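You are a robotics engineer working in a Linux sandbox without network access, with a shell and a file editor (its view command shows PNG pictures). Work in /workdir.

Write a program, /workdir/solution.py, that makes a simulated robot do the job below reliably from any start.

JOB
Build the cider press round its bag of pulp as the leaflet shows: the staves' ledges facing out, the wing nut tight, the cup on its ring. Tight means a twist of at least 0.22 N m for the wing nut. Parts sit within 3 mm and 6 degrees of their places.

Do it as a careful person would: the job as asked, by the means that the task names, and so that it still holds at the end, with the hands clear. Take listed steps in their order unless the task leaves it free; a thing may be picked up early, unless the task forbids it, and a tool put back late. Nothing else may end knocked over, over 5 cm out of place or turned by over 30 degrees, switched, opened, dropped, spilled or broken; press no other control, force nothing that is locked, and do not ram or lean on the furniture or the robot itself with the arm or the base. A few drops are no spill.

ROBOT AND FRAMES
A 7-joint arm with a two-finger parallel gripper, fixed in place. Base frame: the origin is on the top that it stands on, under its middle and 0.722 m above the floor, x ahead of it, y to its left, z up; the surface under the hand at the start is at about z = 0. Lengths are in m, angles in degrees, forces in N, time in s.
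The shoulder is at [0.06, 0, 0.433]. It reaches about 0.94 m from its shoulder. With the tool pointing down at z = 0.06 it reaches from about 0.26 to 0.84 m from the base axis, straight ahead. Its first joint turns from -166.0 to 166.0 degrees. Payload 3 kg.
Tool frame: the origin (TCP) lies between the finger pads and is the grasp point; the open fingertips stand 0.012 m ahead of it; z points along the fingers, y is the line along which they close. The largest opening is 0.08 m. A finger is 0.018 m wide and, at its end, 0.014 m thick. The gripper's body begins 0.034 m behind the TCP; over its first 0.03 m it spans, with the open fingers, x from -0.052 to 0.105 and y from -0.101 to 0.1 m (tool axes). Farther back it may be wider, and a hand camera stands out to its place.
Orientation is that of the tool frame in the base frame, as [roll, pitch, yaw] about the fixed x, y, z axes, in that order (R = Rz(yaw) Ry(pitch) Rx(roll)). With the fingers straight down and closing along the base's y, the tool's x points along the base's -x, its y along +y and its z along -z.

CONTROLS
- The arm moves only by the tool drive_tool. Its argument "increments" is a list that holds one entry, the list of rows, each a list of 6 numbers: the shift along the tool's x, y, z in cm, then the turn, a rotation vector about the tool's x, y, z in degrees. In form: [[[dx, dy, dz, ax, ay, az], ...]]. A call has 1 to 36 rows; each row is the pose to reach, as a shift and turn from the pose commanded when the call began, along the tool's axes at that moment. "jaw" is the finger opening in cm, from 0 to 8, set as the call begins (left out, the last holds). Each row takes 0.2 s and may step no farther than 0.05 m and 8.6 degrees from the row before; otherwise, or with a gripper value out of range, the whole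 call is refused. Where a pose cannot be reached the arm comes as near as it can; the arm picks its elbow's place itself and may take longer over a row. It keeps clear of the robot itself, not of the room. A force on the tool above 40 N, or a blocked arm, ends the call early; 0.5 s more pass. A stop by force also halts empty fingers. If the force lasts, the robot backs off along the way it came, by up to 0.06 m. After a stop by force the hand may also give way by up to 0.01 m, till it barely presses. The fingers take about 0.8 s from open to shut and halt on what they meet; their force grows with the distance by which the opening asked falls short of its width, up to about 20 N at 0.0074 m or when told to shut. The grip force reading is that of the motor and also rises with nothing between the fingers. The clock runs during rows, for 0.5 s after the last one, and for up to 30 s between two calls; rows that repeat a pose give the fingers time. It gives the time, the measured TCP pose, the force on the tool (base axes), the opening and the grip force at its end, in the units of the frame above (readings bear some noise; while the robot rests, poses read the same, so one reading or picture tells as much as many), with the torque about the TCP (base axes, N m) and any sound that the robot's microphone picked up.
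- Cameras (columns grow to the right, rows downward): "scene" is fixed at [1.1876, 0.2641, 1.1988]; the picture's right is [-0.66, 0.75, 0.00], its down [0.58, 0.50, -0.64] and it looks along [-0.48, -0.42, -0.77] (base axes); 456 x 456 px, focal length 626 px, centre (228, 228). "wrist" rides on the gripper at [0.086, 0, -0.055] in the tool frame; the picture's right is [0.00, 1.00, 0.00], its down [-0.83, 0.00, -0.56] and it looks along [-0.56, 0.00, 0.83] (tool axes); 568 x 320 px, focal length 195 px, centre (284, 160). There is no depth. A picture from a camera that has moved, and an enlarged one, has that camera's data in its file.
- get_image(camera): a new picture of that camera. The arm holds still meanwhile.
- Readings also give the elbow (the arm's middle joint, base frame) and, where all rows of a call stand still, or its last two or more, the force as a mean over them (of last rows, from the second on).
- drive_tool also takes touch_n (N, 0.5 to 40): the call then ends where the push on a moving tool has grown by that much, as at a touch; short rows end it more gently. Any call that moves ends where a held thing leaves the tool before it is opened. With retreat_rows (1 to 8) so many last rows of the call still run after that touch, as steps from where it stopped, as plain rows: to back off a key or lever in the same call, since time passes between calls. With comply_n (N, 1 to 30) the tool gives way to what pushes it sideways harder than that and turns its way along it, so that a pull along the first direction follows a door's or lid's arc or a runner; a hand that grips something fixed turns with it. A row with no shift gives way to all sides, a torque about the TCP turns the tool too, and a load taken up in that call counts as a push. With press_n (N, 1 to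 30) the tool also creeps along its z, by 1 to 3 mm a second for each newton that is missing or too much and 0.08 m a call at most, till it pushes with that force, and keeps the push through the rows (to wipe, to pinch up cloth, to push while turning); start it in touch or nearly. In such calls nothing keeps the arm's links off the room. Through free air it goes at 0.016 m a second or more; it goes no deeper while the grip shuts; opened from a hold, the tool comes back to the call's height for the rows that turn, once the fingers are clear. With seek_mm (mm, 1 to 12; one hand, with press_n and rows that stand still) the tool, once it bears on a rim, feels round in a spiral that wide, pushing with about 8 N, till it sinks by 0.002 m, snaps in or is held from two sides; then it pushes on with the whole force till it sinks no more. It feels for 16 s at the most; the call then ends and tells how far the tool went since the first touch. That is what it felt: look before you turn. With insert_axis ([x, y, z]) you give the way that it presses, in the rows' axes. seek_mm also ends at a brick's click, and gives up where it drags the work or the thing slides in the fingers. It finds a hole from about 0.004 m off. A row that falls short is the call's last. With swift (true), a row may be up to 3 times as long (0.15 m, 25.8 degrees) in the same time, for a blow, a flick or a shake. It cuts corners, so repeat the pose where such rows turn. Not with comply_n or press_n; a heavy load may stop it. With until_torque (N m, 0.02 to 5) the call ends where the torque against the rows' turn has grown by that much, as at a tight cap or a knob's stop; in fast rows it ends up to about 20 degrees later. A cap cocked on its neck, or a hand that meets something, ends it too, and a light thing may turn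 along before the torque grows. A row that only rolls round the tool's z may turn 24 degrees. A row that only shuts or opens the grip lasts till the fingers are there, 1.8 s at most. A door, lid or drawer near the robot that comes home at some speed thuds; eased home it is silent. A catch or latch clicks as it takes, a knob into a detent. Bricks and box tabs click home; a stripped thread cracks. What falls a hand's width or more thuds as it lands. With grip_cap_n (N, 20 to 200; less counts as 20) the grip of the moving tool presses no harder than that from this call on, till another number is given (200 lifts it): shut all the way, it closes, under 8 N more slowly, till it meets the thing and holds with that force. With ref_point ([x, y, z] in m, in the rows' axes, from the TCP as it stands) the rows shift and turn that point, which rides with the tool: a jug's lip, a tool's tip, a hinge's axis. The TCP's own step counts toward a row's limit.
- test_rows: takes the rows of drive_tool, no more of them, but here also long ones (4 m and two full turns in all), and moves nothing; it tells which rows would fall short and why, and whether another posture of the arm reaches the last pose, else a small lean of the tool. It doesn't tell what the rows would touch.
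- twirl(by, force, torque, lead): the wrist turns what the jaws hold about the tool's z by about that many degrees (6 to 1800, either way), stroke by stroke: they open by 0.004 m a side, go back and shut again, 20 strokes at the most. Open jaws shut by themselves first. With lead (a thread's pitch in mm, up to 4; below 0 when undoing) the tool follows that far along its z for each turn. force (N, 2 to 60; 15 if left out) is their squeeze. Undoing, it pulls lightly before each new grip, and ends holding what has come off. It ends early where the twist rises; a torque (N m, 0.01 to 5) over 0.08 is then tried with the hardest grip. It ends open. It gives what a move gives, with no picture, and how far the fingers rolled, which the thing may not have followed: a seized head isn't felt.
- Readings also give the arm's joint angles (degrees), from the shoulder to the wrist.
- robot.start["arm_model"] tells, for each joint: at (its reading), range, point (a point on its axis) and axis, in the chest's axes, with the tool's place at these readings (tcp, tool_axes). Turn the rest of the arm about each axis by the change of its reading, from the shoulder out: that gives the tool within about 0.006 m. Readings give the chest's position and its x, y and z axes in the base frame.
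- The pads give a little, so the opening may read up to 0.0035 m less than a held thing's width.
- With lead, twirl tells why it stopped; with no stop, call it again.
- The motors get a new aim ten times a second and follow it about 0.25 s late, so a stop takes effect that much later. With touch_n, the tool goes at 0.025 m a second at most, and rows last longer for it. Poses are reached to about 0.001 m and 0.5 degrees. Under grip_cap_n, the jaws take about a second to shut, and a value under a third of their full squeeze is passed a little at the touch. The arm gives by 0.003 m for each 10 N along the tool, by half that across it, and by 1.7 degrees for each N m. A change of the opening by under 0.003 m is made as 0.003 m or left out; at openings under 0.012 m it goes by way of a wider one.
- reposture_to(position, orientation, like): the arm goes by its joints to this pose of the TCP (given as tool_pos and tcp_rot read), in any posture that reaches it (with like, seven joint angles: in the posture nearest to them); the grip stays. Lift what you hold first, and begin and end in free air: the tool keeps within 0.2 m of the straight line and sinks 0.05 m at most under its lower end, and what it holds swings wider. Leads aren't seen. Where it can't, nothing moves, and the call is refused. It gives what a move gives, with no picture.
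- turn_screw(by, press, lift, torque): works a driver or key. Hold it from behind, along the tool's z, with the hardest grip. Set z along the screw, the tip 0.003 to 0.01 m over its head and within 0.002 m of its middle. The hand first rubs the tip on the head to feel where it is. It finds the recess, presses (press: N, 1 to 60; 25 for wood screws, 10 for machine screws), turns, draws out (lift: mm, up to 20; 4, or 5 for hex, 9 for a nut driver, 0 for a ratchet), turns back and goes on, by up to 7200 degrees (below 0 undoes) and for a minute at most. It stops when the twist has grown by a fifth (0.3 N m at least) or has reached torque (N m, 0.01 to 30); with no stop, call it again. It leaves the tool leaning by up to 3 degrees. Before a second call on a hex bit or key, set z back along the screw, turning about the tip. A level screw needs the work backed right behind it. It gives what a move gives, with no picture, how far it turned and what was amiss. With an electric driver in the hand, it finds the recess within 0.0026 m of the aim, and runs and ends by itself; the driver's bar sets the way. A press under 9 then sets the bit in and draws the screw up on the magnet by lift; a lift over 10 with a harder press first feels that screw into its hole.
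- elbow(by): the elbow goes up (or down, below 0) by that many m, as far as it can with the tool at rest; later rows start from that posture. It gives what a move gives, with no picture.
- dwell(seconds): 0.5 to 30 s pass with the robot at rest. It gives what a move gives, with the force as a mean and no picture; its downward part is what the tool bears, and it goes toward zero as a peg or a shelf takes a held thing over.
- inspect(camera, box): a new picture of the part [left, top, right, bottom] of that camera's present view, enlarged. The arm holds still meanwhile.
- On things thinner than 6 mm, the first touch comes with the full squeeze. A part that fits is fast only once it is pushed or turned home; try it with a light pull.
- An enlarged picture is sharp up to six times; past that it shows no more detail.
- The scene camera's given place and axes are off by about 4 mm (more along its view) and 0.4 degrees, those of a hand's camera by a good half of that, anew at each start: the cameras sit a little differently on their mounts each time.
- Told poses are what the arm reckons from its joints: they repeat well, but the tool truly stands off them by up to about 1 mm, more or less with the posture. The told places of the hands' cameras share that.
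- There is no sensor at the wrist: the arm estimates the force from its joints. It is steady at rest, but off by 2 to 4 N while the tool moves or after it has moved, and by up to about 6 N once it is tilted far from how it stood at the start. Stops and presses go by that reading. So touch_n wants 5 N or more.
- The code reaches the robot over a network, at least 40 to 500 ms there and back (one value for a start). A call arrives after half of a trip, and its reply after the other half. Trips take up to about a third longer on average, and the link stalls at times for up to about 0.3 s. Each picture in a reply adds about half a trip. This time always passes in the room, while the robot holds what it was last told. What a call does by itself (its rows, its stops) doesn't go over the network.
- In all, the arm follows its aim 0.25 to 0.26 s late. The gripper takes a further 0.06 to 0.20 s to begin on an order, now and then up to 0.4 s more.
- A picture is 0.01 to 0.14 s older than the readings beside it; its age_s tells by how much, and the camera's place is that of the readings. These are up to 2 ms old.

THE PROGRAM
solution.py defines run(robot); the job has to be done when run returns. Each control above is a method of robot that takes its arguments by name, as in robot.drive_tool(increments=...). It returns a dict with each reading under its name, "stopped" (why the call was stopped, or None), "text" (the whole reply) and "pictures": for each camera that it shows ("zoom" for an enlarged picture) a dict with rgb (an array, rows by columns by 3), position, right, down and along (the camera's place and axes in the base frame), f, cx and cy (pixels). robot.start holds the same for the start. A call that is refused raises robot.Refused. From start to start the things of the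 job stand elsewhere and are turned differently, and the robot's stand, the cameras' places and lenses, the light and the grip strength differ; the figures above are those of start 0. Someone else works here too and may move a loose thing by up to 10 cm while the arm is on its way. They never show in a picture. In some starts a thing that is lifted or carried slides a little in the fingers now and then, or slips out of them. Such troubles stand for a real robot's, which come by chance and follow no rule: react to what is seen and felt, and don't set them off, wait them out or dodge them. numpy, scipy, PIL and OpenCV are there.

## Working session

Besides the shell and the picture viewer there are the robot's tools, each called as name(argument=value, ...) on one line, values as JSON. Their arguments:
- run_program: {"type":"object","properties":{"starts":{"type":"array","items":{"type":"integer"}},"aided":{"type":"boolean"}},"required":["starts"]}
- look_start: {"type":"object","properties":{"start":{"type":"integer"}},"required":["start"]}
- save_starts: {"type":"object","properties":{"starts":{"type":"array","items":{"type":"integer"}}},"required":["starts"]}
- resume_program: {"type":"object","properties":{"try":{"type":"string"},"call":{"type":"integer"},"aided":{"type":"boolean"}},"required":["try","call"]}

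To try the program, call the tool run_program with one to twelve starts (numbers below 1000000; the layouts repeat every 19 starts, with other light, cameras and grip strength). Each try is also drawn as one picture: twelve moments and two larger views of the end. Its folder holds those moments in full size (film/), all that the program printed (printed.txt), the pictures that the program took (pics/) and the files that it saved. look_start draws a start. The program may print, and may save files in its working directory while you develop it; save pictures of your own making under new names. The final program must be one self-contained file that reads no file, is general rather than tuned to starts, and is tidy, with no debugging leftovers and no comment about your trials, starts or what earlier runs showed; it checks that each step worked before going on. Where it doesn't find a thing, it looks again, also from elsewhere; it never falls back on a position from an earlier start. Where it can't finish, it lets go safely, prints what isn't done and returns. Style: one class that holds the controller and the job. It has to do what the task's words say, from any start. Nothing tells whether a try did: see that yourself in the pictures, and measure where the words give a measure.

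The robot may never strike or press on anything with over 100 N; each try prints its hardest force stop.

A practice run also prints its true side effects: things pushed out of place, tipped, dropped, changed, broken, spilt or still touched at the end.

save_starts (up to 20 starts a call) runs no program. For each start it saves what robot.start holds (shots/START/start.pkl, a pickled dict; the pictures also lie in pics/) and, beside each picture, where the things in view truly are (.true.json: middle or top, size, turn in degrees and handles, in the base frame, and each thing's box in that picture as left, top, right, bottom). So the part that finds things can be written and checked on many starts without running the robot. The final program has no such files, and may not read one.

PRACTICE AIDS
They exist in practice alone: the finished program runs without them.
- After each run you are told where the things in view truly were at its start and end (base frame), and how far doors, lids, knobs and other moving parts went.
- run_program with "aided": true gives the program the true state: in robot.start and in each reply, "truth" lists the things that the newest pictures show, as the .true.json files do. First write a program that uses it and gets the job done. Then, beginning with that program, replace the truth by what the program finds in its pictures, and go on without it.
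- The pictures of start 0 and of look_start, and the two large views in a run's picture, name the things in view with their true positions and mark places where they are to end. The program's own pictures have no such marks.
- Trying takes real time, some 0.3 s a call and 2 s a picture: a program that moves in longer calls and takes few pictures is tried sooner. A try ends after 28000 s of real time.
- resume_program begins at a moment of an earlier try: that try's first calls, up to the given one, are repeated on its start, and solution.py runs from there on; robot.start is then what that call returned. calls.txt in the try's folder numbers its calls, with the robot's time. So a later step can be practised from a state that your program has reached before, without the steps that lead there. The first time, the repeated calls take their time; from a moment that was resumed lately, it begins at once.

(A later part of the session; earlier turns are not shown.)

```bash
cd /workdir; cat > dev/t_sq.py <<'E'
import glob,re,sys
def v(l): return [float(x) for x in re.search(r'\[([^\]]*)\]\[([^\]]*)\]',l).expand(r'\1 \2').split()]
for R in sorted(glob.glob('runs/02[89]*')+glob.glob('runs/04*')):
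    try: L=open(R+'/log.txt').read().split('\n')
    except: continue
    s=[i for i,l in enumerate(L) if 'squeezed' in l]
    if not s: continue
    pre=[v(l) for l in L[:s[0]] if 'in seat' in l and 170<v(l)[2]<178][-2:]
    a=[v(l) for l in L[s[-1]:] if 'in seat' in l][:2]
    f=[v(l) for l in L if 'final block' in l]
    F=lambda q:' '.join('(%5.1f %5.1f %4.1f)'%(p[0],p[1],(p[5]+90)%180-90) for p in sorted(q,key=lambda p:p[1]))
    p=[v(l) for l in L if 'final half' in l]
    print(R[5:].replace('_start','.'),len(s),F(pre),'|',F(a),'|',F(f),'|',F(sorted(p,key=lambda p:abs(p[5]))[:1]))
E
python3 dev/t_sq.py; cat dev/p4b_grips.py | sed -n 1,151p
```

```text
028.63 1 ( -0.5 -20.6 -0.1) (  0.1  20.2  0.5) | ( -0.8 -17.5  0.2) (  0.1  18.1  0.2) | ( -0.6 -17.4  0.3) (  0.2  17.9  0.2) | (  1.1  -0.0  0.5)
028.64 1 ( -1.4 -20.8  0.0) (  0.2 -20.7  0.0) | (  1.1 -18.2 -0.5) (  0.7  16.9  0.6) | (  2.1 -17.7  0.1) (  0.9  16.0  0.6) | (  0.4  -1.1  0.3)
028.65 1 ( -1.3 -20.8 -0.2) (  0.4 -20.5  0.2) | (  0.6 -17.3 -0.1) (  0.9  17.8  0.1) |  | 
028.67 1 ( -0.3 -20.4 -0.3) (  0.8  21.1 -0.4) | ( -0.6 -17.7  0.7) (  0.1  17.5  0.4) |  | 
028.68 1 ( -0.2 -20.5 -0.3) ( -0.3  20.5 -0.6) | (  0.2 -17.5  0.8) (  0.2  17.5  0.2) | (  0.4 -17.4  1.9) ( -0.1  17.8  1.0) | (  0.4   0.6 -0.3)
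028.69 1 ( -0.5 -20.5  0.0) (  0.2  20.3 -0.2) | ( -0.3 -18.1 -0.2) (  0.1  17.2 -0.1) | ( -0.2 -17.8 -0.1) (  0.1  17.2 -0.3) | (  0.3   0.7  0.2)
028.70 1 (  0.7 -20.3  0.3) (  0.3  20.6  0.4) | (  0.6 -17.3  0.5) ( -0.0  17.7  0.0) | (  0.8 -17.3  0.6) (  0.9  17.8  0.3) | (  1.3   1.1 -0.2)
028.71 1 ( -0.7 -19.8 -0.4) ( -0.2  20.2  0.4) | ( -1.0 -17.3 -0.5) ( -0.5  17.1 -1.8) | ( -0.9 -17.5 -0.7) ( -0.2  16.9 -1.8) | ( -0.6  -0.2  0.1)
028.73 1 (  0.4 -20.9  0.0) ( -0.2  20.8  0.0) | ( -0.2 -17.6 -0.1) ( -0.5  18.1  0.2) | (  0.2 -17.4  0.0) (  0.1  17.9  0.4) | (  0.8  -0.3 -0.1)
028.74 1 (  0.4 -20.1 -0.1) ( -0.0  20.1  0.2) | (  0.3 -17.2  0.3) ( -0.6  18.3 -0.2) | ( -0.1 -17.4  0.6) ( -1.0  18.8  0.1) | (  1.4  -0.3  0.2)
029.75 1 (  0.9 -20.6 -0.4) ( -0.0  20.6  0.1) | ( -0.7 -17.6 -0.2) ( -0.1  18.0 -0.4) | (  0.7 -17.1  2.1) ( -0.9  18.8  1.1) | (  2.0  -0.9  0.2)
029.76 1 ( -0.1 -20.3  0.2) (  0.0  20.6  0.1) | ( -0.1 -17.4  0.2) ( -0.4  19.0 -0.2) | (  0.3 -17.3  1.1) ( -0.3  18.8  0.4) | (  0.9   0.6  0.3)
029.77 1 (  0.7 -20.9  0.4) (  0.2  20.9 -0.1) | (  0.9 -17.9  0.3) (  0.1  17.9  0.8) | (  0.6 -16.1  0.6) ( -0.2  19.1  1.2) | ( -0.3   1.0  0.8)
029.78 1 (  0.3 -20.9  0.1) ( -0.6  20.8 -0.2) | (  0.6 -18.2  0.1) (  0.3  17.1  0.6) | (  1.0 -18.0  1.1) ( -0.2  17.5  0.9) | (  0.7  -1.0  0.3)
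029.79 1 (  0.4 -20.9  0.3) ( -0.3  20.9  0.1) | (  0.8 -18.0 -0.4) ( -0.8  17.3  0.1) | ( -0.5 -16.9 -0.6) ( -2.5  18.3  0.2) | ( -0.6   0.5  0.3)
029.80 1 (  0.0 -20.3  0.2) (  0.7  20.3 -0.1) | (  0.0 -17.9 -0.1) (  0.5  17.7 -0.2) | (  0.0 -18.5  0.5) (  0.7  17.7 -0.1) | (  0.9   0.3  0.4)
029.81 1 ( -0.1 -20.6 -0.1) (  0.5  20.8 -0.1) | ( -0.2 -18.6  0.0) ( -0.0  17.3  0.1) | (  0.3 -18.8  0.4) (  0.5  16.9  1.0) | (  1.0  -0.0 -0.1)
029.82 1 ( -1.2 -21.1  0.1) (  0.2 -20.5 -0.3) | (  1.6 -18.6  0.7) (  0.0  16.9  0.5) | (  1.6 -17.9  0.9) ( -0.1  17.1  1.0) | (  0.6   0.2 -0.4)
029.83 1 ( -0.0 -21.5  0.3) ( -0.1  20.0  0.0) | ( -0.3 -17.3  0.0) (  0.1  18.2  0.1) | ( -0.2 -16.8  0.5) ( -0.2  18.2  0.1) | (  0.8   0.2  0.0)
029.84 1 ( -0.2 -21.0  0.0) ( -0.2  20.6  0.4) | ( -0.2 -17.8  0.2) ( -0.5  17.5 -1.1) | (  0.1 -18.4  1.7) (  0.1  18.4  1.1) | (  0.8   1.3 -0.4)
029.85 1 ( -0.5 -21.1  0.2) ( -0.7  20.5 -0.2) | ( -0.0 -17.3 -0.2) ( -0.3  18.4  0.0) | ( -1.3 -17.5  0.2) ( -1.3  18.6  0.3) | (  0.6   0.2 -0.1)
029.86 1 ( -1.0 -19.8 -0.3) ( -0.8  20.9  0.1) | ( -0.6 -17.3  0.3) ( -0.7  18.1  0.4) | ( -0.3 -17.8  0.9) ( -1.0  17.4  1.3) | (  0.8   0.8 -0.3)
040.87 1 ( -0.6 -20.9 -0.2) ( -0.3  20.0 -0.3) | ( -0.6 -17.5  0.3) ( -0.0  17.2  2.3) | ( -0.1 -17.7  1.5) ( -0.1  17.3  3.0) | (  1.8  -0.4 -0.1)
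040.88 1 ( -0.6 -20.1 -0.2) ( -0.5  21.3 -0.4) | (  0.0 -17.1  0.4) ( -1.9  17.6  2.4) | (  1.6 -15.8  3.4) ( -2.0  19.4  5.3) | (  2.9   3.0  0.7)
040.89 1 ( -0.5 -21.2  0.0) ( -0.4  20.0  0.3) | ( -0.3 -18.1 -0.3) ( -0.1  17.8  0.3) | ( -0.1 -18.1  0.0) ( -0.7  17.1  0.4) | (  0.9  -0.5 -0.4)
040.90 1 ( -0.2 -19.9 -0.3) (  0.5  20.5 -0.1) | (  0.1 -18.2 -0.3) (  0.6  18.1 -0.2) | (  0.6 -18.8 -0.6) (  0.9  17.7 -0.2) | (  0.6  -0.2 -0.6)
040.91 1 (  0.2 -20.6 -0.2) ( -1.0  20.6  0.1) | (  0.2 -17.9 -0.2) ( -0.4  18.5  0.0) | (  0.7 -16.9  1.4) ( -0.7  19.0  0.9) | (  1.2   0.9 -0.2)
040.93 1 (  0.5 -19.6 -0.1) (  0.2  20.6  0.5) | (  0.5 -18.4  0.2) (  1.0  17.2  0.5) | (  0.2 -18.0  0.1) (  0.9  17.3  0.2) | (  4.3   0.8 -0.1)
040.94 1 ( -1.1 -20.2 -0.4) ( -1.2  20.9  0.3) | ( -0.3 -17.6 -0.6) ( -0.1  18.7 -0.1) | (  0.9 -16.9 -0.2) (  0.0  19.4 -0.1) | (  2.3   0.9  0.4)
040.95 1 ( -0.8 -20.3  0.0) (  0.5  20.1 -0.1) | ( -0.8 -16.5  1.8) ( -0.2  17.3  0.3) | ( -1.2 -15.1  1.8) ( -0.8  17.8 -0.1) | (  0.7   0.6  0.3)
040.96 1 (  0.5 -19.9  0.1) (  0.5  21.1 -0.1) | ( -0.7 -18.0  0.0) (  0.1  17.8 -0.1) | ( -0.0 -17.9  0.2) (  0.5  17.8  0.1) | (  1.6   0.7  1.1)
040.97 1 ( -0.3 -21.1 -0.6) ( -0.2  21.2 -0.5) | (  0.8 -18.3 -0.1) (  0.6  17.7  0.2) | ( -3.7 -18.3  1.2) (  0.5  18.1  0.2) | (  0.9   0.1  1.2)
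040.98 1 (  0.0 -20.5 -0.1) (  0.7  20.0  0.1) | (  0.2 -17.8 -0.2) (  1.0  17.3 -0.1) | ( -0.4 -17.7 -0.2) (  0.6  17.3 -0.4) | ( -0.7   0.8 -0.3)


# ---------------------------------------------------------------- grips and places, in mm

PAD_POINTS = np.array([(x, 0, z) for x in np.arange(-7.5, 8) for z in np.arange(-6, 11.5)])
ALL_ROUND, FROM_ABOVE = range(-180, 180, 10), range(-60, 61, 10)
ROUND = ("disc", "cup")


def pinches(frame, width, faces, xs, zs, tilts, final=()):
    """Grips that close along the frame's y on faces (x0, x1, z0, z1), with the TCP at each x and z.

    The hand leans by the tilt toward the frame's x. Only at the final tilts may it put a part in its seat.
    """
    grips, faces = [], np.array(faces)[:, None]
    frame = pose(frame[:3, 3] * MM, frame[:3, :3])
    for tilt, roll in product(tilts, (0, 180)):
        axes = turn(Y, tilt) @ turn(X, 180) @ turn(Z, roll)
        for x, z in product(xs, zs):
            pad = (carry(axes, PAD_POINTS) + (x, 0, z))[:, [0, 2]]
            contact = pad[((pad >= faces[..., [0, 2]]) & (pad < faces[..., [1, 3]])).all(2).any(0)]
            firmness = np.linalg.norm(contact.std(0)) if len(contact) > 5 else 0
            if firmness > 2 and len(contact) > 7 * min(np.ptp(faces[0, 0, :2]), 7):
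                grips.append(Record(pose=frame @ shift(x * MM, 0, z * MM) @ axes, width=width * MM,
                                    contact=carry(frame, MM * np.insert(contact.mean(0), 1, 0)),
                                    final=tilt in final, clear=None, cost=(7 / firmness) ** 2 / (1 + (width > 45))))
    return grips


def round_pinches(width, height, zs, yaws, final=()):
    return [grip for yaw in yaws for grip in pinches(turn(Z, yaw), width, [(-0.5, 0.5, 0, height)], [0], zs, FROM_ABOVE, final)]


@lru_cache(maxsize=None)
def grips_for(name):
    """All grips on a part, the firmest and best balanced first."""
    if name == "stave":
        side, back = [(-6.5, 6.5, 0, 83), (-6.5, 1.7, 83, 103)], [(-15.9, 15.9, 0, 83)]
        grips = [*pinches(np.eye(4), 31.8, side, (-2, 1.5, 7), (90, 97), FROM_ABOVE, range(0, 51)),
                 *pinches(np.eye(4), 31.8, side, (8.5, 10, 11.5), (72, 78), range(0, 61, 10), range(0, 51)),
                 *pinches(np.eye(4), 31.8, side, (-9.5, -7, 0, 7, 9.5), (70, 50, 25), ALL_ROUND, range(0, 51)),
                 *pinches(np.eye(4), 31.8, side, (-13, -11.5, 11.5, 13), [48], ALL_ROUND),
                 *pinches(shift(-2.4) @ turn(Z, 90), 8.2, [(-15.9, 15.9, 83, 101)], (-8, 0, 8), (97, 101), ALL_ROUND),
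                 *pinches(turn(Z, 90), 13, back, (-10, 0, 10), (70, 50, 25), ALL_ROUND)]
    elif name == "hoop":
        grips = [*[grip for yaw in (0, 180) for grip in
                   pinches(turn(Z, yaw), 14, [(68.5, 90, 0, 16)], (80, 83), (14, 17), FROM_ABOVE, range(-30, 31))],
                 *[grip for yaw in (30, 60, 90, 120, 150) for side in (0, 180) for grip in
                   pinches(turn(Z, yaw + side) @ shift(66.9) @ turn(Z, 90), 5.0, [(-9, 9, 0, 16)], [0], (14, 17), (-20, 0, 20))]]
    elif name == "half plate":
        rib, across = [(-35.5, 35.5, 11, 28)], shift(26) @ turn(Z, 90)
        grips = [*pinches(across, 14, rib, (-22, -20, 20, 22), (30, 31.5, 33, 34.5), FROM_ABOVE, FROM_ABOVE),
                 *pinches(across, 14, rib, (-28, 0, 28), (25, 28), FROM_ABOVE),
                 *pinches(shift(26), 71, [(-7, 7, 11, 28)], [0], (27, 30), FROM_ABOVE),
                 *pinches(shift(26), 71, [(-7, 7, 11, 28)], (-13, -11, 8, 11), (21.5, 24), (-90, -80, 70, 80, 90)),
                 *pinches(shift(29.1) @ turn(Z, 90), 44.2, [(-3, 3, 0, 11)], [0], (-4, -1), range(120, 241, 10))]
    elif name == "block":
        grips = pinches(np.eye(4), 20, [(-43, 43, 0, 20)], (-34, -26, -20, 0, 20, 26, 34), (15, 18, 21), FROM_ABOVE, FROM_ABOVE)
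    elif name == "disc":
        grips = round_pinches(56, 12, (13.5, 15, 16.5), range(0, 180, 20), range(-40, 41))
    elif name == "cup":
        grips = [*round_pinches(52, 36, (26, 32, 38), range(0, 180, 20), FROM_ABOVE),
                 *pinches(np.eye(4), 50.5, [(-0.5, 0.5, 0, 33)], [0], (10, 20), range(80, 281, 10))]
        for yaw, tilt in product(range(0, 360, 20), range(-25, 26, 5)):
            wall = turn(Z, yaw) @ shift(23.5) @ turn(Z, 90)
            for grip in pinches(wall, 5.6, [(-9, 9, 0, 36)], [tilt / 8], [37], [tilt], [tilt]):
                grips.append(grip)
                grip.cost, grip.clear = grip.cost + 4, True
    else:
        grips = [*round_pinches(30, 26, [20], [0], [0]), *round_pinches(30, 26, [16], [0]), *round_pinches(30, 26, (16, 20), (-25, 25)),
                 *pinches(turn(Z, 90), 30, [(-0.5, 0.5, 0, 10)], (-7, 0, 7), (-2, 0.5), range(70, 291, 10))]
    middle = SHAPES[name].core.mean(0)
    for grip in grips:
        grip.cost += np.linalg.norm(grip.contact - middle) / 0.05
    return sorted(grips, key=lambda grip: grip.cost)


@lru_cache(maxsize=None)
def lone_part(name):
    return make_clutter([make_thing(name, np.eye(4))])


def clears_part(name, grip):
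    """Whether the hand can come into that grip without meeting the part itself."""
    if grip.clear is None:
        hand = hand_shape(round(grip.width / MM) + 5, 60)
        grip.clear = clearance(hand, grip.pose, lone_part(name)) > 0.8 * MM
    return grip.clear


def seat(name, yaw, place, symmetry, *ways, end=0):
    """Where a part belongs in the stand's frame, and the ways to where it is let go as offsets from that place."""
    def at(offset):
        return turn(Z, yaw) @ pose(np.add(place, offset) * MM)

    return Record(name=name, pose=at(0), ways=[[at(offset) for offset in [*way, end]] for way in ways],
                  twins=[turn(Z, a) for a in range(0, 360, symmetry)])


LEAFLET = [
    *[seat("stave", yaw, (60.7, 0, 65.5), 360, [(3, 0, 112), (0, 0, 22)], [(22, 0, 45), (0, 0, 22)])
      for yaw in (0, 90, 180, 270, 45, 135, 225, 315)],
    seat("hoop", 0, (0, 0, 148.5), 180, [(0, 0, 90), (0, 0, 28)]),
    *[seat("half plate", yaw, (0.3, 0, 146.3), 360, [(4.5, 0, 60), (0.4, 0, 29)]) for yaw in (0, 180)],
    *[seat("block", yaw, (0, 18, 173.7), 180, [(0, 5, 55), (0, 2.5, 8)], end=(0, 2.5, 0)) for yaw in (0, 180)],
    seat("disc", 0, (0, 0, 194), 20, [(0, 0, 60), (0, 0, 33)]),
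    seat("wing nut", 0, (0, 0, 216), 30, [(0, 0, 44), (0, 0, 11)]),
    seat("cup", 0, (117, 0, 18.5), 5, *[[far * heading(side) + 70 * Z, near * heading(side) + 3.5 * Z, 3.5 * Z]
                                        for near, far, sides in ((32, 45, (0, -30, 30)), (34, 60, (-55, 55)), (46, 78, (-77, 77)))
                                        for side in sides]),
]


def site(at, ways=None, seat=None, stations=None):
    """A pose at which a part lies or is to lie, with what is known of how the hand can serve it there."""
    return Record(pose=at, ways=ways, seat=seat, stations={} if stations is None else stations)


def squared(at):
    """The attitude, turned by the least that brings one of its axes upright."""
    up = at[:3, np.abs(at[2, :3]).argmax()]
    return pose(axes=Rotation.align_vectors([Z * np.sign(up[2])], [up])[0].as_matrix() @ at[:3, :3])


def presses(name, at, count, rng):
    """Ways to press on a part's top and so drag it: tool pose, opening and whether it can turn the part.

    First come those with both fingertips far apart, then that many by chance with one.
    """
    corners = SHAPES[name].corners
    heights = carry(squared(at) if gap(squared(at), at)[1] < 25 else at, corners)[:, 2]
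    top = carry(at, corners[heights > heights.max() - 2 * MM])
    middle, axes = top.mean(0), np.linalg.svd(top - top.mean(0))[2][:2]
    size = np.ptp(top @ axes.T, axis=0)
    for tilt, yaw in product(range(-40, 41, 10), () if name in ROUND else (90, 270)):
        attitude = turn(Z, bearing(axes[0]) + yaw) @ turn(Y, tilt) @ turn(X, 180)
        yield pose(middle) @ attitude @ shift(-0.009 * np.sign(tilt), 0, -0.012), np.clip(size[0] - 0.036, 0.012, 0.05), True
    for opening in rng.choice([0, 0.04, 0.08], count):
        attitude = turn(heading(rng.uniform(0, 360)), rng.uniform(0, 45)) @ turn(Z, rng.uniform(0, 360)) @ turn(X, 180)
        tips = carry(attitude, hand_shape(round(opening / MM)).corners)
        tips = tips[tips[:, 2] < tips[:, 2].min() + 0.0003]
        place = middle + (rng.uniform(-1, 1, 2) * np.clip(size / 2 - 0.007, 0, 0.014 if name in ROUND else 0.03)) @ axes
        yield pose(place - tips.mean(0)) @ attitude, opening, False


def misfit(seat, place, at):
    """Distance and angle by which the seat's part at that pose is off the place; the nut may be anywhere on its thread."""
    off = inverse(place) @ at
    slip = carry(off, SHAPES[seat.name].centre) - SHAPES[seat.name].centre
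    distance = np.linalg.norm(slip * ((0.5, 0.5, 0.05) if seat.name == "wing nut" else (1, 1, 0.7)))
    return distance, angle(off[:3, 2], Z) if len(seat.twins) > 2 else min(gap(off, twin)[1] for twin in seat.twins)
```

```bash
cd /workdir; cat dev/t_creep.py; for r in runs/040_start{87,88,89,90,91,93,94,95,96,97,98} runs/029_start{75,77,79,84}; do echo "$(basename $r) grip $(grep -m1 gripped $r/log.txt | awk '{print $4}') $(grep nudged $r/log.txt | sed 's/.*\[\(.*\)\].*/\1/' | awk '{printf "%s ",$3}') | $(grep '## state 1[56]' $r/log.txt | awk '{printf "%s ",$5}')"; done; python3 dev/t_creep.py runs/040_start* 2>&1 | cut -c1-200
```

```text
import sys; sys.path.insert(0,'/workdir/dev')
from t_views import *
import re
def row(run):
    L=open(run+'/log.txt').read()
    if '  final' not in L or not os.path.exists(run+'/state14.pk'): return
    ns=[int(n) for n in re.findall(r'\[view (\d+)',L[L.index('  final'):])][:4]; rng=np.random.default_rng(0)
    V=[getview(run,n)[0] for n in ns]; _,T,O,_=getview(run,ns[0]); O=O+T; st=next(t for t in O if t.name=='stand')
    key=lambda n,q:(n,-(q@pose(SHAPES[n].centre))[:2,3]@[1,.5])
    P=[t for t in T if t.name in('half plate','block','disc')]; P.sort(key=lambda t:key(t.name,inverse(st.pose)@t.pose))
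    for k in range(2):
        for t in P: refit(t,V,O,leeway(2.5,.3,.3,3),rng)
    d=pickle.load(open(run+'/state14.pk','rb')); S=next(p for n,p,s in d['things'] if n=='stand')
    B=sorted([(n,inverse(S)@p) for n,p,s in d['things'] if n in('half plate','block','disc')],key=lambda e:key(*e))
    if len(P)!=5: return
    out=[]
    for t,(n,b) in zip(P,B):
        q=inverse(st.pose)@t.pose; f=lambda q:(q[0,3]*1e3,q[1,3]*1e3,(bearing(q[:3,0])+90)%180-90)
        if n=='half plate': out.append('%4.1f %4.1f %4.1f > %4.1f %4.1f %4.1f'%(*f(b),*f(q)))
        elif n=='block': out.append('%4.1f>%4.1f'%(f(b)[2],f(q)[2]))
    print(run[5:].replace('_start','/'),' | '.join(out),flush=True)
for run in sys.argv[1:]:
    try: row(run)
    except Exception as e: print(run,repr(e))
040_start87 grip 39.8 0.05 0.1 0.06 0.05 -0.03 0.04 0.05 0.17 0.34  | 1232.5 1277.9 
040_start88 grip 28.5 0.14 0.18 0.01 0.2 -0.13 0.07 0.12 0.12 0.72  | 1427.6 1486.6 
040_start89 grip 43.7 0.15 -0.01 0.06 0.01 0.1 0.1 0.11 0.24 0.35  | 1591.2 1657.1 
040_start90 grip 24.0 0.14 0.06 0.12 0.2 0.07 0.13 0.35 0.1  | 1306.7 1357.7 
040_start91 grip 39.9 0.25 0.17 0.18 0.43 0.3 0.35 0.27 0.16 0.97 0.44  | 1478.2 1524.8 
040_start93 grip 41.0 0. -0.12 0.09 0.19 -0.03  | 1817.4 1922.0 
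040_start94 grip 35.5 0.21 0.17 0.09 0.01 -0.03 -0.03 0.05 -0.06 -0.01 0.52 0.09  | 1619.5 1680.2 
040_start95 grip 43.4 -0.01 0.02 0.03 0.44  | 1563.7 1619.4 
040_start96 grip 36.2 0.04 -0.11 0.07 0.02 -0.02 -0.1 0.09 0.24 0.52  | 1424.4 1483.0 
040_start97 grip 21.3 -0.11 0.11 0.08 0.02 0.04  | 1466.1 1532.7 
040_start98 grip 23.2 0.28 0.24 0.11 0.19 0.01 0.18 0.17 0.16 0.38  | 1340.5 1411.4 
029_start75 grip 27.3  | 1341.2 1383.7 
029_start77 grip 34.7  | 1713.0 4997.6 
029_start79 grip 43.8  | 1325.1 1377.7 
029_start84 grip 36.6  | 1235.6 1301.6 
040/87  2.3> 3.0 |  0.3> 1.5 |  0.9 -0.1 -0.2 >  1.8 -0.4 -0.0 | -0.5  0.4  0.6 > -0.2 -0.0  0.4
040/89  0.3> 0.4 | -0.3>-0.0 |  0.7 -0.2 -0.2 >  0.9 -0.5 -0.3 | -0.6 -0.7 -0.2 > -1.0 -1.1 -0.6
040/90 -0.2>-0.2 | -0.3>-0.5 |  0.4  0.2 -0.3 >  0.6 -0.1 -0.6 | -1.6 -0.2 -0.1 > -1.1 -0.5  0.2
040/91 -0.0> 0.9 | -0.2> 1.3 |  1.2  0.3 -0.0 >  1.2  0.9 -0.2 | -1.0 -0.1 -0.1 > -0.7 -0.5  0.2
040/94 -0.1>-0.6 | -0.6>-0.2 |  1.1  0.4  0.9 >  2.3  0.8  0.4 | -1.1  0.7  0.3 > -1.1  1.4  0.1
040/96 -0.1> 0.1 |  0.0> 0.2 |  1.1  0.2  1.0 >  1.7  0.7  1.2 | -1.3  0.2  0.2 > -0.5 -0.1 -0.1
040/98 -0.1>-0.4 | -0.2>-0.1 | -0.3  0.8 -0.5 > -0.7  0.9 -0.3 | -0.8 -0.6 -0.4 > -1.6 -1.0 -0.9
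```

```bash
cd /workdir; cat dev/t_stack.py; cat dev/x_watch.py; cat tools/res.sh; cat dev/resume.py; cat dev/resume.txt; cat dev/dbg.py | head -90
```

```text
"""t_stack.py RUN [every]: plates and blocks tracked through the logged views from the squeeze on"""
import sys; sys.path.insert(0,'/workdir/dev')
from t_views import *
import re
run=glob.glob('runs/%s*'%sys.argv[1])[0]; L=open(run+'/log.txt').read(); L=L[L.index('squeezed'):]; rng=np.random.default_rng(0)
Q=None; last=None; n=0
for l in L.split('\n'):
    m=re.search(r'\[view (\d+)',l)
    if l.startswith('==') or 'Setback' in l: print(l[:60])
    if ' lag ' in l and abs(float(l.split()[1]))>1: print(l)
    if m:
        v,T,O,tag=getview(run,int(m[1]))
        if tag not in('stand','final'): continue
        O=O+T; st=next(t for t in O if t.name=='stand'); out=[]
        P=[t for t in O if t.name in('half plate','block')]
        key=lambda t:(t.name,-((inverse(st.pose)@t.pose@pose(t.shape.centre))[:2,3]@[1,1]))
        P.sort(key=key)
        if Q is None or n<2: Q=[inverse(st.pose)@t.pose for t in P]
        n+=1
        if len(P)!=len(Q): continue
        for t,q in zip(P,Q): t.pose=st.pose@q
        row=[]
        for k,t in enumerate(P):
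            f=refit(make_thing(t.name,t.pose),[v],[o for o in O if o is not t]+[st],leeway(2.5,.2,.2,3),rng); q=inverse(st.pose)@f.pose
            ok=f.support>.55 and f.evidence>12
            if ok: Q[k]=q
            row+=[q[0,3]*1e3,q[1,3]*1e3,(bearing(q[:3,0])+90)%180-90] if ok else [np.nan]*3
            out.append('%s %5.1f %5.1f %4.1f'%(t.name[0],*row[-3:]) if ok else '%s%17s'%(t.name[0],'-'))
        if last is None or tag=='final' or np.nanmax(np.abs(np.array(row)-last),initial=0)>1.0:
            print(m[1],tag[0],' | '.join(out)); last=np.where(np.isnan(row),0 if last is None else last,row)


_note=CiderPress.note; _last=[None]
def _note2(self,reply):
    _note(self,reply)
    if reply is self.robot.start: return
    T={}
    for t in self.robot.get_image(camera='scene').get('truth',[]):
        if t['name'][:4] in ('pack','iron','pres','half'): T.setdefault(t['name'][:4],[]).append('%d,%d,%d/%d'%(*np.round(1000*np.array(t['centre'])),t['yaw']))
    s=' '.join(k+' '+' '.join(sorted(v)) for k,v in sorted(T.items()))
    log('@@',reply['time'],'w',self.width,'tool',(1000*self.tool[:3,3]).round(),s if s!=_last[0] else ''); _last[0]=s
CiderPress.note=_note2
#!/bin/bash
# res.sh run state : prepares a resume from that state, prints the call number
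cd /workdir; R=$(ls -d runs/$1*|head -1); echo /workdir/$R/state$(printf %02d $2).pk > dev/resume.txt
python3 dev/build.py resume $3
T=$(grep "## state $2 " $R/log.txt | awk '{print $5}'); echo $R time $T; grep -F " $T" $R/calls.txt | cut -c1-100 | tail -2


def _load(job):
    d=pickle.load(open(open('/workdir/dev/resume.txt').readline().strip(),'rb'))
    job.mount=d['mount']; job.things=[]
    for name,at,seat in d['things']:
        t=make_thing(name,at); t.seat=LEAFLET[seat[0]] if seat else None; job.things.append(t)
    job.mat=next(t for t in job.things if t.name=='mat'); job.stand=next(t for t in job.things if t.name=='stand'); job.footing=d.get('footing',job.stand.pose)
    if d['held']: job.held=job.things[d['held'][0]]; job.hold=job.known_hold=d['hold']; job.grip=d['grip']
    exec(''.join(open('/workdir/dev/resume.txt').readlines()[1:]),globals(),dict(job=job))
CiderPress.take_stock=_load
def _at(job,name,near,p,e):
    t=min((t for t in job.loose() if t.name==name),key=lambda t:np.linalg.norm(t.pose[:2,3]-np.array(near)*MM)); t.pose=pose(np.array(p)*MM,Rotation.from_euler('xyz',e,degrees=True).as_matrix())
def _only(job,*ks):
    job.build=None
    for k in ks: job.fill(LEAFLET[k])
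    raise Impasse('test over')
_init=CiderPress.__init__
def _init2(job,robot):
    robot.start.update(pickle.load(open(open('/workdir/dev/resume.txt').readline().strip(),'rb'))['start']); _init(job,robot)
CiderPress.__init__=_init2
/workdir/runs/029_start84/state15.pk
job.move(job.aim@turn(Z,18),swing=20); _n2=CiderPress.note; CiderPress.note=_note; job.move(job.aim@turn(Z,36),swing=20); CiderPress.note=_n2; job.jaws(0.04); job.move(job.aim@shift(z=-0.03),stride=0.008); job.above=job.aim; job.tight=True
job.note(job.robot.dwell(seconds=5)); job.note(job.robot.dwell(seconds=5))
import pickle, os, time, warnings
warnings.filterwarnings('ignore',message='Gimbal')
np.set_printoptions(suppress=True, linewidth=200, legacy='1.25')
def _r(x):
    if isinstance(x,(np.ndarray,float,np.floating)): return np.round(x,4 if np.abs(x).max(initial=0)<0.1 else 2)
    if isinstance(x,(list,tuple)): return [_r(y) for y in x]
    return x
import builtins,sys
_live=os.path.basename(os.getcwd())[:3].isdigit()
_out=open('log.txt','w') if _live else sys.stdout
def print(*a,**k):
    if _live and 'file' not in k: builtins.print(*a,file=_out,flush=True)
    builtins.print(*a,**k)
def log(*a):
    builtins.print(*[str(_r(x)).replace('the force on the tool changed by as much as was asked; the commanded pose now lies on the row\'s line, as far along as the tool got','TOUCH') for x in a],file=_out,flush=True)
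def show(T):
    return '%s%s'%((T[:3,3]*1000).round(1),Rotation.from_matrix(T[:3,:3]).as_euler('xyz',degrees=True).round(1))
_n=[0]
def log_view(tag,view,things,others):
    if not os.path.basename(os.getcwd())[:3].isdigit(): return
    _n[0]+=1; log('   [view %d]'%_n[0])
    cv2.imwrite('v%03d.png'%_n[0],view.image[...,::-1].astype(np.uint8))
    pickle.dump(dict(tag=tag,view={k:v for k,v in vars(view).items() if k not in('image','blockers','mask')},things=[(t.name,t.pose) for t in things],
        others=[(t.name,t.pose) for t in others if not any(t is x for x in things)],blockers=[b.shape.high[1] for b in view.blockers]),open('v%03d.pk'%_n[0],'wb'))
_k=[0]
def log_state(job):
    _k[0]+=1
    log('## state',_k[0],'time',job.reply['time'],'cpu %.0f'%time.process_time())
    pickle.dump(dict(mount=job.mount,footing=job.footing,things=[(t.name,t.pose,[i for i,s in enumerate(LEAFLET) if s is t.seat]) for t in job.things],time=job.reply['time'],
        held=[i for i,t in enumerate(job.things) if t is job.held],hold=job.hold,grip=job.grip,start=dict(arm_model=job.robot.start['arm_model'],pictures=job.robot.start['pictures'])),open('state%02d.pk'%_k[0],'wb'))
def log_swing(job,joints):
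    d=np.abs(job.joints-joints).max()
    if d>3: log('   swing off',d,job.joints.round(),joints.round(),job.stopped)
def log_views(tag,views,things,others):
    for v in views[:4]: log_view(tag,v,things,others)
def log_likeness(fits,views):
    if len(views)<3 and views[0].f>400: log('    likeness',[round(t.support,2) for t in fits])
def log_stop(job):
    if job.stopped and 'changed by as much' not in job.stopped and 'torque grew' not in job.stopped: log('  STOP',job.reply['time'],job.stopped,job.width,job.force)
def log_move(job,m,seat):
    if not m.goal: log('== %.0f'%job.reply['time'],seat.name,'DRAG',show(m.thing.pose),'to',show(m.tools[-1]),m.opening,m.joints[1].round(),job.caution)
    else: log('== %.0f'%job.reply['time'],seat.name,'seat' if m.goal.seat else 'stage',show(m.thing.pose),'grip',show(m.grip.pose),m.pick.joints[1].round(),m.drop.joints[1].round(),job.caution,'cpu %.0f'%time.process_time())
def log_truth(job,tag=''):
    if 'truth' not in job.robot.start: return
    T=job.robot.get_image(camera='scene')['truth']+job.robot.get_image(camera='wrist')['truth']
    log('  truth',tag,sorted({(t['name'][-7:],*np.round(1000*np.array(t['centre'])).astype(int).tolist(),t.get('yaw')) for t in T if not tag or tag in t['name']},key=str))

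def log_trace(e):
    import traceback
    if type(e) not in (InterruptedError,LookupError): print('TRACE',traceback.format_exc())
```

```bash
cd /workdir; cat dev/p7_plan.py; sed -n '962,995p' runs/040_start95/log.txt | cut -c1-200
```

```text
    # ------------------------------------------------------------ choosing grips

    def station(self, name, ways, grip, clutter, seated):
        """How the hand can serve a part at the end of one of its ways: come or go open, go or come loaded."""
        tool = ways[0][-1] @ grip.pose
        if tool[2, 2] > -0.45 or not clears_part(name, grip):
            return None
        least, options = self.caution * (1.3 if seated else 2.5) * MM, []
        for play in (0.002, 0.004) if seated else (0.0035, 0.006, 0.01):
            opening = min(grip.width + 2 * play, 0.08)
            room = self.hand_room(tool, opening, clutter, 70)
            if room < least:
                break
            options.append((0.006 / room + (0.002 if seated else 0.006) / play, opening, room))
        if not options or not len(self.postures(tool)):
            return None
        cost, opening, room = min(options)
        cost += 2 * (1 + tool[2, 2]) + 2 * (seated and name == "stave" and grip.pose[0, 0] < 0)
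        for rank, way in enumerate(ways):
            parts = [twisted(a, twist_between(a, b) * share) for a, b in zip(way, way[1:]) for share in (0, 0.4, 0.7, 0.9)]
            if any(self.hand_room(at @ grip.pose, grip.width, clutter) < least for at in parts):
                continue
            if name != "cup" and seated or self.lifts_clear(name, parts, way[-1], clutter):
                for back in (0.1, 0.06):
                    joints = self.reach(clutter, tool @ shift(z=-back), tool, *[at @ grip.pose for at in way[-2::-1]])
                    if joints is not None:
                        cost += self.strain(joints).max() + 0.3 * rank + 5 * (0.1 - back)
                        return Record(way=way, opening=opening, room=room, back=back, joints=joints, cost=cost)
        return None

    def reach(self, clutter, *tools):
        """The easiest postures that take the tool through those poses, from the first in free air."""
        shunned = any(np.less(gap(tool, other), (0.02, 12)).all() for tool in tools for other in self.shunned)
        if not shunned and self.air(tools[0][None], clutter)[0] > 0.01 * self.caution - 0.014:
            joints = self.postures(*tools)
            for row in joints[:len(joints) * 3 // 4 + 1:len(joints) // 16 + 1]:
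                if self.arm_room(row, clutter).min() > 0.01 * self.caution:
                    return row
        return None

    def lifts_clear(self, name, poses, rest, clutter):
        least = min(clearance(SHAPES[name], rest, clutter) - MM, 0.004)
        return all(clearance(SHAPES[name], at, clutter) >= least for at in poses)

    def ways_to(self, at, grip):
        """Ways by which a loose part can come down to that pose, or be lifted from it; a stretched arm draws it in."""
        back, out = -(at @ grip.pose)[:3, 2] * (X + Y), (at[:3, 3] - SHOULDER) * (X + Y)
        inward = [-0.11 * unit(out) + 0.11 * Z] * int(np.linalg.norm(out) > 0.72)
        raised = [[pose(step) @ at, at] for step in [*inward, 0.13 * Z, 0.07 * Z]]
        return raised + [[pose(0.1 * back + 0.09 * Z) @ at, pose(0.05 * back + 0.012 * Z) @ at, shift(z=0.008) @ at, at]]

    def served(self, name, site, grip, clutter):
        key = (site.pose @ grip.pose + 1).round(4).tobytes()
        if key not in site.stations:
            site.stations[key] = self.station(name, site.ways or self.ways_to(site.pose, grip), grip, clutter, bool(site.seat))
        return site.stations[key]

    def best_move(self, name, start, goals, clutter):
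        """The best grip and ways to take a part from its start to one of the goals."""
        best, tried = None, 0
        for grip in grips_for(name):
            if best and (tried > 30 or grip.cost + 2 > best.cost):
                break
            if goals[0].seat and not grip.final:
                continue
            pick = self.served(name, start, grip, clutter)
            for goal in goals if pick else ():
                if best and grip.cost + pick.cost + 0.9 > best.cost:
                    break
                drop = self.served(name, goal, grip, clutter)
                if drop and (not best or grip.cost + pick.cost + drop.cost < best.cost):
                    best = Record(grip=grip, pick=pick, drop=drop, goal=goal, cost=grip.cost + pick.cost + drop.cost)
            tried += bool(pick and best)
        return best

    def chain(self, name, start, levels, clutter):
        """The first of the moves that take a part through one site of each level, with the cost of the worst."""
        stages = levels[0]
        while stages:
            move = self.best_move(name, start, stages, clutter)
            if not move or len(levels) == 1:
                return move
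            after = self.chain(name, move.goal, levels[1:], clutter)
            if after and after.pick.cost < 5:
                move.cost = max(move.cost, after.cost)
                return move
            stages = [stage for stage in stages if stage.stations is not move.goal.stations]
        return None

    def free_spot(self, thing, clutter):
        """A level, handy place with room all round, to set a part down and grip it anew."""
        spots = lattice(self.mat.pose @ shift(0, 0.1), 0.46, 0.33, 0.02).reshape(-1, 3)
        border = 0.1 if thing.name == "hoop" else 0.06
        spots = spots[ground(self.mat, spots, border) == ground(self.mat, spots, -border)]
        spots[:, 2] = ground(self.mat, spots)
        near, near_tall = (cKDTree(clutter.marks[:2, clutter.marks[2] > height].T).query(spots[:, :2])[0] for height in (-1, 0.06))
        room = np.minimum(np.minimum(near, near_tall - 0.05), 0.12)
        reach = np.linalg.norm((spots - SHOULDER)[:, :2], axis=1)
        merit = room - 2 * np.maximum(border + 0.01 - room, 0) - 3 * (reach - 0.52) ** 2
        return spots[np.argmax(merit + self.random.normal(0, 0.005 / self.caution, len(spots)))]

    def stages(self, thing, seat, spot, attitude):
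        """Sites for the part at that spot, at all turns."""
        rest, stations = resting(thing.shape, attitude), {}
        if thing.name in ROUND and abs(attitude[2, 2]) > 0.7:
            return [site(pose(spot) @ rest @ twin, stations=stations) for twin in seat.twins]
        return [site(pose(spot) @ turn(Z, yaw) @ rest) for yaw in range(0, 360, 30)]

    def seats(self, seat):
        """Sites for a part in its seat, each way round that it fits."""
        stand, stations = self.stand.pose, {}
        return [site(stand @ seat.pose @ twin, [[stand @ at @ twin for at in way] for way in seat.ways], seat, stations)
                for twin in seat.twins]

    def plan_drop(self, goal, seat):
        """How to put the part down as it lies in the fingers: at the goal if that can be done, else on a free spot."""
        part, clutter = self.held, self.clutter()
        grip = Record(pose=inverse(self.hold), width=self.grip.width, clear=True)
        choices = [self.seats(seat) if goal.seat else [site(goal.pose)]] if goal else []
        for attitude in (UPRIGHT, squared(part.pose)) * 3:
            choices.append(self.stages(part, seat, self.free_spot(part, clutter), attitude))
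        for sites, self.caution in product(choices, (1.0, 0.6, 0.3)):
            drops = [Record(**vars(drop), goal=place) for place in sites
                     for drop in [self.station(part.name, place.ways or self.ways_to(place.pose, grip), grip, clutter,
                                               bool(place.seat))] if drop]
            for drop in sorted(drops, key=lambda d: d.cost + np.abs(d.joints[-1] - self.joints).max() / 300)[:2]:
                if self.route(self.joints, drop.joints[-1], clutter):
                    return drop
        raise Impasse(f"there is nowhere to put the {part.name} down")

    def plan(self, things, seat, last=None):
        """The next move toward filling the seat, and the part that it is for.

        A part goes straight to the seat if it can, else by way of free spots, else it is first tipped up or brought clear.
        What the last move was meant to make possible is tried first.
        """
        name, rounds = seat.name, [(things, caution, (0, 1, 1, 2)) for caution in (1.0, 0.6, 0.3)]
        if last and last.goal and not last.goal.seat:
            rounds = [([last.thing], caution, (0, 1, 1)[:2 * last.depth - 1]) for caution in (1.0, 0.6)] + rounds
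        elif last and not last.goal:
            rounds = [([last.thing], caution, (0, 1, 1, 2)) for caution in (1.0, 0.6)] + rounds
        for parts, self.caution, depths in rounds:
            seats, clutter = self.seats(seat), self.clutter(*parts)
            easiest = min((grip.cost + drop.cost for grip in grips_for(name) if grip.final for goal in seats[:4]
                           for drop in [self.served(name, goal, grip, clutter)] if drop), default=None)
            if easiest is None:
                continue
            starts = [(thing, site(thing.pose), self.clutter(thing)) for thing in parts]
            options = []
            for depth, (thing, start, clutter) in product(depths, starts):
                spot, attitudes = self.free_spot(thing, clutter), [squared(thing.pose), UPRIGHT][2 - depth:]
                levels = [self.stages(thing, seat, spot, attitude) for attitude in attitudes]
                move = self.chain(name, start, [*levels, seats], clutter)
                if move:
                    move.thing, move.depth, move.cost = thing, depth, move.cost + 2.5 * depth
                    options.append(move)
                    if move.cost < easiest + 5 + 2.5 * depth:
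                        break
            if options:
                return min(options, key=lambda option: option.cost)
            for thing, _, clutter in starts:
                move = self.plan_tip(thing, clutter)
                if not move and parts is things:
                    shifted = last and last.goal and gap(last.goal.pose, thing.pose)[0] < 0.03
                    move = not shifted and self.plan_shift(thing, seat, clutter) or self.plan_drag(thing, clutter)
                if move:
                    return move
        raise Impasse(f"there is no way to bring a {name} to its place")

    def plan_tip(self, thing, clutter):
        """A move that sets an overturned part down at such a lean that it falls toward upright when let go."""
        shape, start, spot = thing.shape, site(thing.pose), self.free_spot(thing, clutter)
        leans = () if thing.name == "stave" else range(10, int(angle(thing.pose[:3, 2], Z)) - 20, 5)
        for lean, axis in product(leans, (Y, -Y, X, -X)):
            rests = [resting(shape, turn(axis, lean + more)) for more in (-5, 0, 7)]
            if np.diff([carry(rest, shape.skin.mean(0))[2] for rest in rests]).min() > 0:
                sites = [site(pose(spot + 0.004 * Z) @ turn(Z, yaw) @ rests[1]) for yaw in range(0, 360, 30)]
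                move = self.best_move(thing.name, start, sites, clutter)
                if move:
                    move.thing, move.depth = thing, 1
                    return move
        return None

    def plan_shift(self, thing, seat, clutter):
        """A move that takes a part, lying as it does, to a free spot."""
        sites = self.stages(thing, seat, self.free_spot(thing, clutter), squared(thing.pose))
        move = self.best_move(thing.name, site(thing.pose), sites, clutter)
        return move and Record(**vars(move), thing=thing, depth=1)

    def cramp(self, name, at, clutter):
        """A rough measure of how much stands in the way of the plainest grips on a part at that pose."""
        grips = [grip for grip in grips_for(name) if at[2, :3] @ grip.pose[:3, 2] < -0.85]
        counts = [np.sum(gaps_to(hand_shape(round(grip.width / MM) + 8, 70), at @ grip.pose, clutter.marks) < 0.008)
                  for grip in grips[::len(grips) // 14 + 1]]
        return np.sqrt(min(counts, default=0)) + 40 * max(0.28 - np.linalg.norm((at[:3, 3] - SHOULDER)[:2]), 0)

    def slides(self, name, at, clutter):
        """The free ways for a part over the ground, as lists of motions, each with whether it turns."""
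        middle, corners = carry(at, SHAPES[name].centre), SHAPES[name].corners
        level = ground(self.mat, middle)
        for toward, speed, twist in product(range(0, 360, 30), (0.015, 0.005), (0,) if name in ROUND else (0, -12, 12)):
            motions = []
            for k in range(9 if twist or speed > 0.01 else 0):
                motion = pose(middle + k * speed * heading(toward)) @ turn(Z, k * twist) @ pose(-middle)
                if (ground(self.mat, carry(motion, middle), -0.01) < level * (k > 0)
                        or ground(self.mat, carry(motion @ at, corners)).max() > ground(self.mat, carry(at, corners)).max()
                        or not self.lifts_clear(name, [motion @ at], at, clutter)):
                    break
                motions.append(motion)
            yield motions, bool(twist)

    def settled(self, name, at, clutter):
        """The pose, or the level one that a leaning part takes there if nothing props it up any more."""
        shape, middle = SHAPES[name], carry(at, SHAPES[name].centre)
        rest = pose(middle * (X + Y) + ground(self.mat, middle) * Z) @ resting(shape, squared(at))
        propped = gap(at, rest)[1] < 2 or on_brink(make_thing(name, rest), self.mat) or clearance(shape, rest, clutter) < 0
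        return at if propped else rest

    def drags(self, name, at, clutter):
        """The drags that the arm can make, each with the best hold for it."""
        holds = []
        for tool, opening, firm in presses(name, at, int(1000 / self.caution ** 2), self.random):
            room = self.hand_room(tool, opening, clutter, 70)
            joints = self.reach(clutter, tool @ shift(z=-0.08), tool) if room > 0.004 * self.caution and len(holds) < 150 else None
            if joints is not None:
                holds.append((0.01 / room + self.strain(joints).max() + 3 * (1 + tool[2, 2]) - firm, tool, opening, firm))
        holds.sort(key=lambda hold: hold[0])
        for motions, turns in self.slides(name, at, clutter):
            done = 1
            for _, tool, opening, _ in [hold for hold in holds if hold[3] or not turns][:25]:
                tools = list(takewhile(lambda t: self.hand_room(t, opening, clutter, 70) > 0.004 * self.caution,
                                       (motion @ tool for motion in motions)))
                joints = None
                while len(tools) > done and joints is None:
                    joints = self.reach(clutter, tool @ shift(z=-0.08), tool, tools[len(tools) // 2], tools[-1])
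                    tools = tools[:-2] if joints is None else tools
                for k in range(done, len(tools)):
                    end = self.settled(name, motions[k] @ at, clutter)
                    yield Record(goal=None, tools=tools[:k + 1], opening=opening, end=end, joints=joints)
                done = max(done, len(tools))
                if done >= len(motions):
                    break

    def plan_drag(self, thing, clutter):
        """The first of the drags that bring a cramped part to where it can be gripped."""
        name, untried = thing.name, [(0, thing.pose, None)]
        for _ in range(5):
            if not untried:
                break
            _, at, first = untried.pop(0)
            options = [(self.cramp(name, drag.end, clutter) + 0.2 * len(drag.tools)
                        + on_brink(make_thing(name, drag.end), self.mat), drag.end, first or drag)
                       for drag in self.drags(name, at, clutter)]
            for _, end, drag in sorted(options, key=lambda option: option[0])[:25]:
                picks = (self.served(name, site(end), grip, clutter) for grip in grips_for(name)[::3])
                if any(pick and pick.cost < 4 / self.caution for pick in picks):
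                    drag.thing = thing
                    return drag
            untried = sorted([option for option in untried + options if np.greater(gap(option[1], at), (0.025, 20)).any()],
                             key=lambda option: option[0])
        return None
## state 15 time 1563.7 cpu 266
== 1564 cup seat [ 327.2 -140.6    9. ][ 0.   0.  -0.2] grip [ 0.  0. 26.][180.  30.  80.] [ 37.  58. -26. 135. 144.  -6. -24.] [ -96.   42.   36.  144.   60.    7. -156.] 1.0 cpu 273
  confirm cup [ 327.5 -140.3    9. ][ 0.   0.  -1.8] moved [0.0003, 1.63] support 0.79 64.93
   [view 308]
  confirm cup [ 327.5 -139.8    9. ][-0.   0.   0.2] moved [0.0005, 2.0] support 0.76 126.25
   [view 309]
  feel None short [ 0.07 -1.04 -0.  ] force [0.4 0.9 0.2]
  gripped 0.0504 0.052 44.3 [0.6 0.8 0.3]
  held cup change [-0.29 -0.1  -0.4  -5.97 -3.   -2.89] support [0.73, 0.76] 27.9 0.0504
   [view 310]
  drop seat caution 1.0 room 0.0092 [ -95.   42.   36.  144.   60.    8. -156.]
   swing off 3.71 [  -7.    2.   -0.  156.  124.  -20. -159.] [ -11.    2.    3.  156.  124.  -20. -159.] None
refused [  -6.9    2.4   -0.4  156.4  123.8  -20.  -159.1] [ -30.28  -15.49   11.45  133.09   71.3     7.05 -101.39] 2
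   swing off 4.22 [-76. -12.  29. 131.  32.  33. -90.] [-80. -12.  33. 131.  34.  33. -91.] None
   swing off 3.43 [-102.    9.   38.  152.   50.   33. -139.] [-105.   10.   41.  152.   49.   32. -138.] None
  held cup change [ 0.35  0.49 -0.5   1.43 -0.29  1.02] support [0.59, 0.67, 0.68, 0.68, 0.69, 0.0403, 0.12, 0.12, 0.68, 0.68, 0.19, 0.3] 29.41 0.0504
   [view 311]
  stand moved [ 0.01  0.5   0.86  1.58 -0.64 -1.73] support 0.64 204.55
   [view 312]
  held cup change [ 0.11  0.08 -0.03 -0.77 -3.24  0.01] support [0.72, 0.74] 29.41 0.0504
   [view 313]
  line up [ 0.36 -0.97  0.11] [ 0.01 -0.33 -0.09]
  held cup change [-0.02  0.02 -0.02 -0.27 -1.31 -1.14] support [0.71, 0.73] 29.41 0.0504
   [view 314]
  line up [ 0.43  0.34 -0.18] [-0.3   0.09 -0.01]
  feel None short [-0.04  0.39  0.33] force [ 0.   1.7 -2.5]
  feel stopped in row 7: TOUCH short [-0.03 -0.01  4.13] force [0.6 1.4 0.2]
  seated? [-0.03 -0.01  0.13] 0 0
  stand moved [-0.06 -0.65 -0.33  0.04  0.08 -2.43] support 0.59 272.82
   [view 315]
   [view 316]
  ring [-0.02 -0.28  0.33] 0.83 38.84
  in seat [116.5  -0.9  18.5][ -0.1   0.2 -50. ] [0.8, 0.8] 62.76
## state 16 time 1619.4 cpu 275
```

```bash
cd /workdir; export OMP_NUM_THREADS=1 OPENBLAS_NUM_THREADS=1; python3 - <<'E'
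import cv2,numpy as np
ims=[cv2.imread('runs/040_start95/v%03d.png'%n) for n in (312,314,316,317)]
print([i.shape for i in ims])
cv2.imwrite('pics/views.png',np.vstack([np.hstack(ims[:2]),np.hstack(ims[2:])]))
E
python3 - <<'E'
import json,glob
for s in (0,1,2):
    T=json.load(open(glob.glob('/workdir/shots/%d/pics/*scene.true.json'%s)[0]))
    T=T if isinstance(T,list) else T.get('things',T)
    for t in T:
        if 'cup' in t['name'] or 'stand' in t['name'] or 'press s' in t['name'][:8] and 'stave' not in t['name']: print(s,{k:v for k,v in t.items() if k!='box'})
E
```

```text
[(320, 568, 3), (320, 568, 3), (320, 568, 3), (320, 568, 3)]
0 {'name': 'press stand', 'centre': [0.391, -0.297, 0.12], 'size': [0.245, 0.176, 0.222], 'yaw': 179.0, 'tilt': 0, 'foot_top_z': [0.009, 0.231]}
0 {'name': 'enamel cup', 'centre': [0.327, -0.141, 0.027], 'size': [0.052, 0.051, 0.036], 'yaw': -73.0, 'tilt': 0, 'foot_top_z': [0.009, 0.045]}
1 {'name': 'press stand', 'centre': [0.291, 0.252, 0.12], 'size': [0.245, 0.176, 0.222], 'yaw': -91.0, 'tilt': 0, 'foot_top_z': [0.009, 0.231]}
1 {'name': 'enamel cup', 'centre': [0.264, -0.153, 0.027], 'size': [0.052, 0.051, 0.036], 'yaw': -35.0, 'tilt': 0, 'foot_top_z': [0.009, 0.045]}
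2 {'name': 'press stand', 'centre': [0.152, 0.377, 0.118], 'size': [0.245, 0.176, 0.222], 'yaw': 159.0, 'tilt': 2, 'foot_top_z': [0.003, 0.234]}
2 {'name': 'enamel cup', 'centre': [0.307, 0.184, 0.027], 'size': [0.052, 0.051, 0.036], 'yaw': -108.0, 'tilt': 0, 'foot_top_z': [0.009, 0.045]}
```

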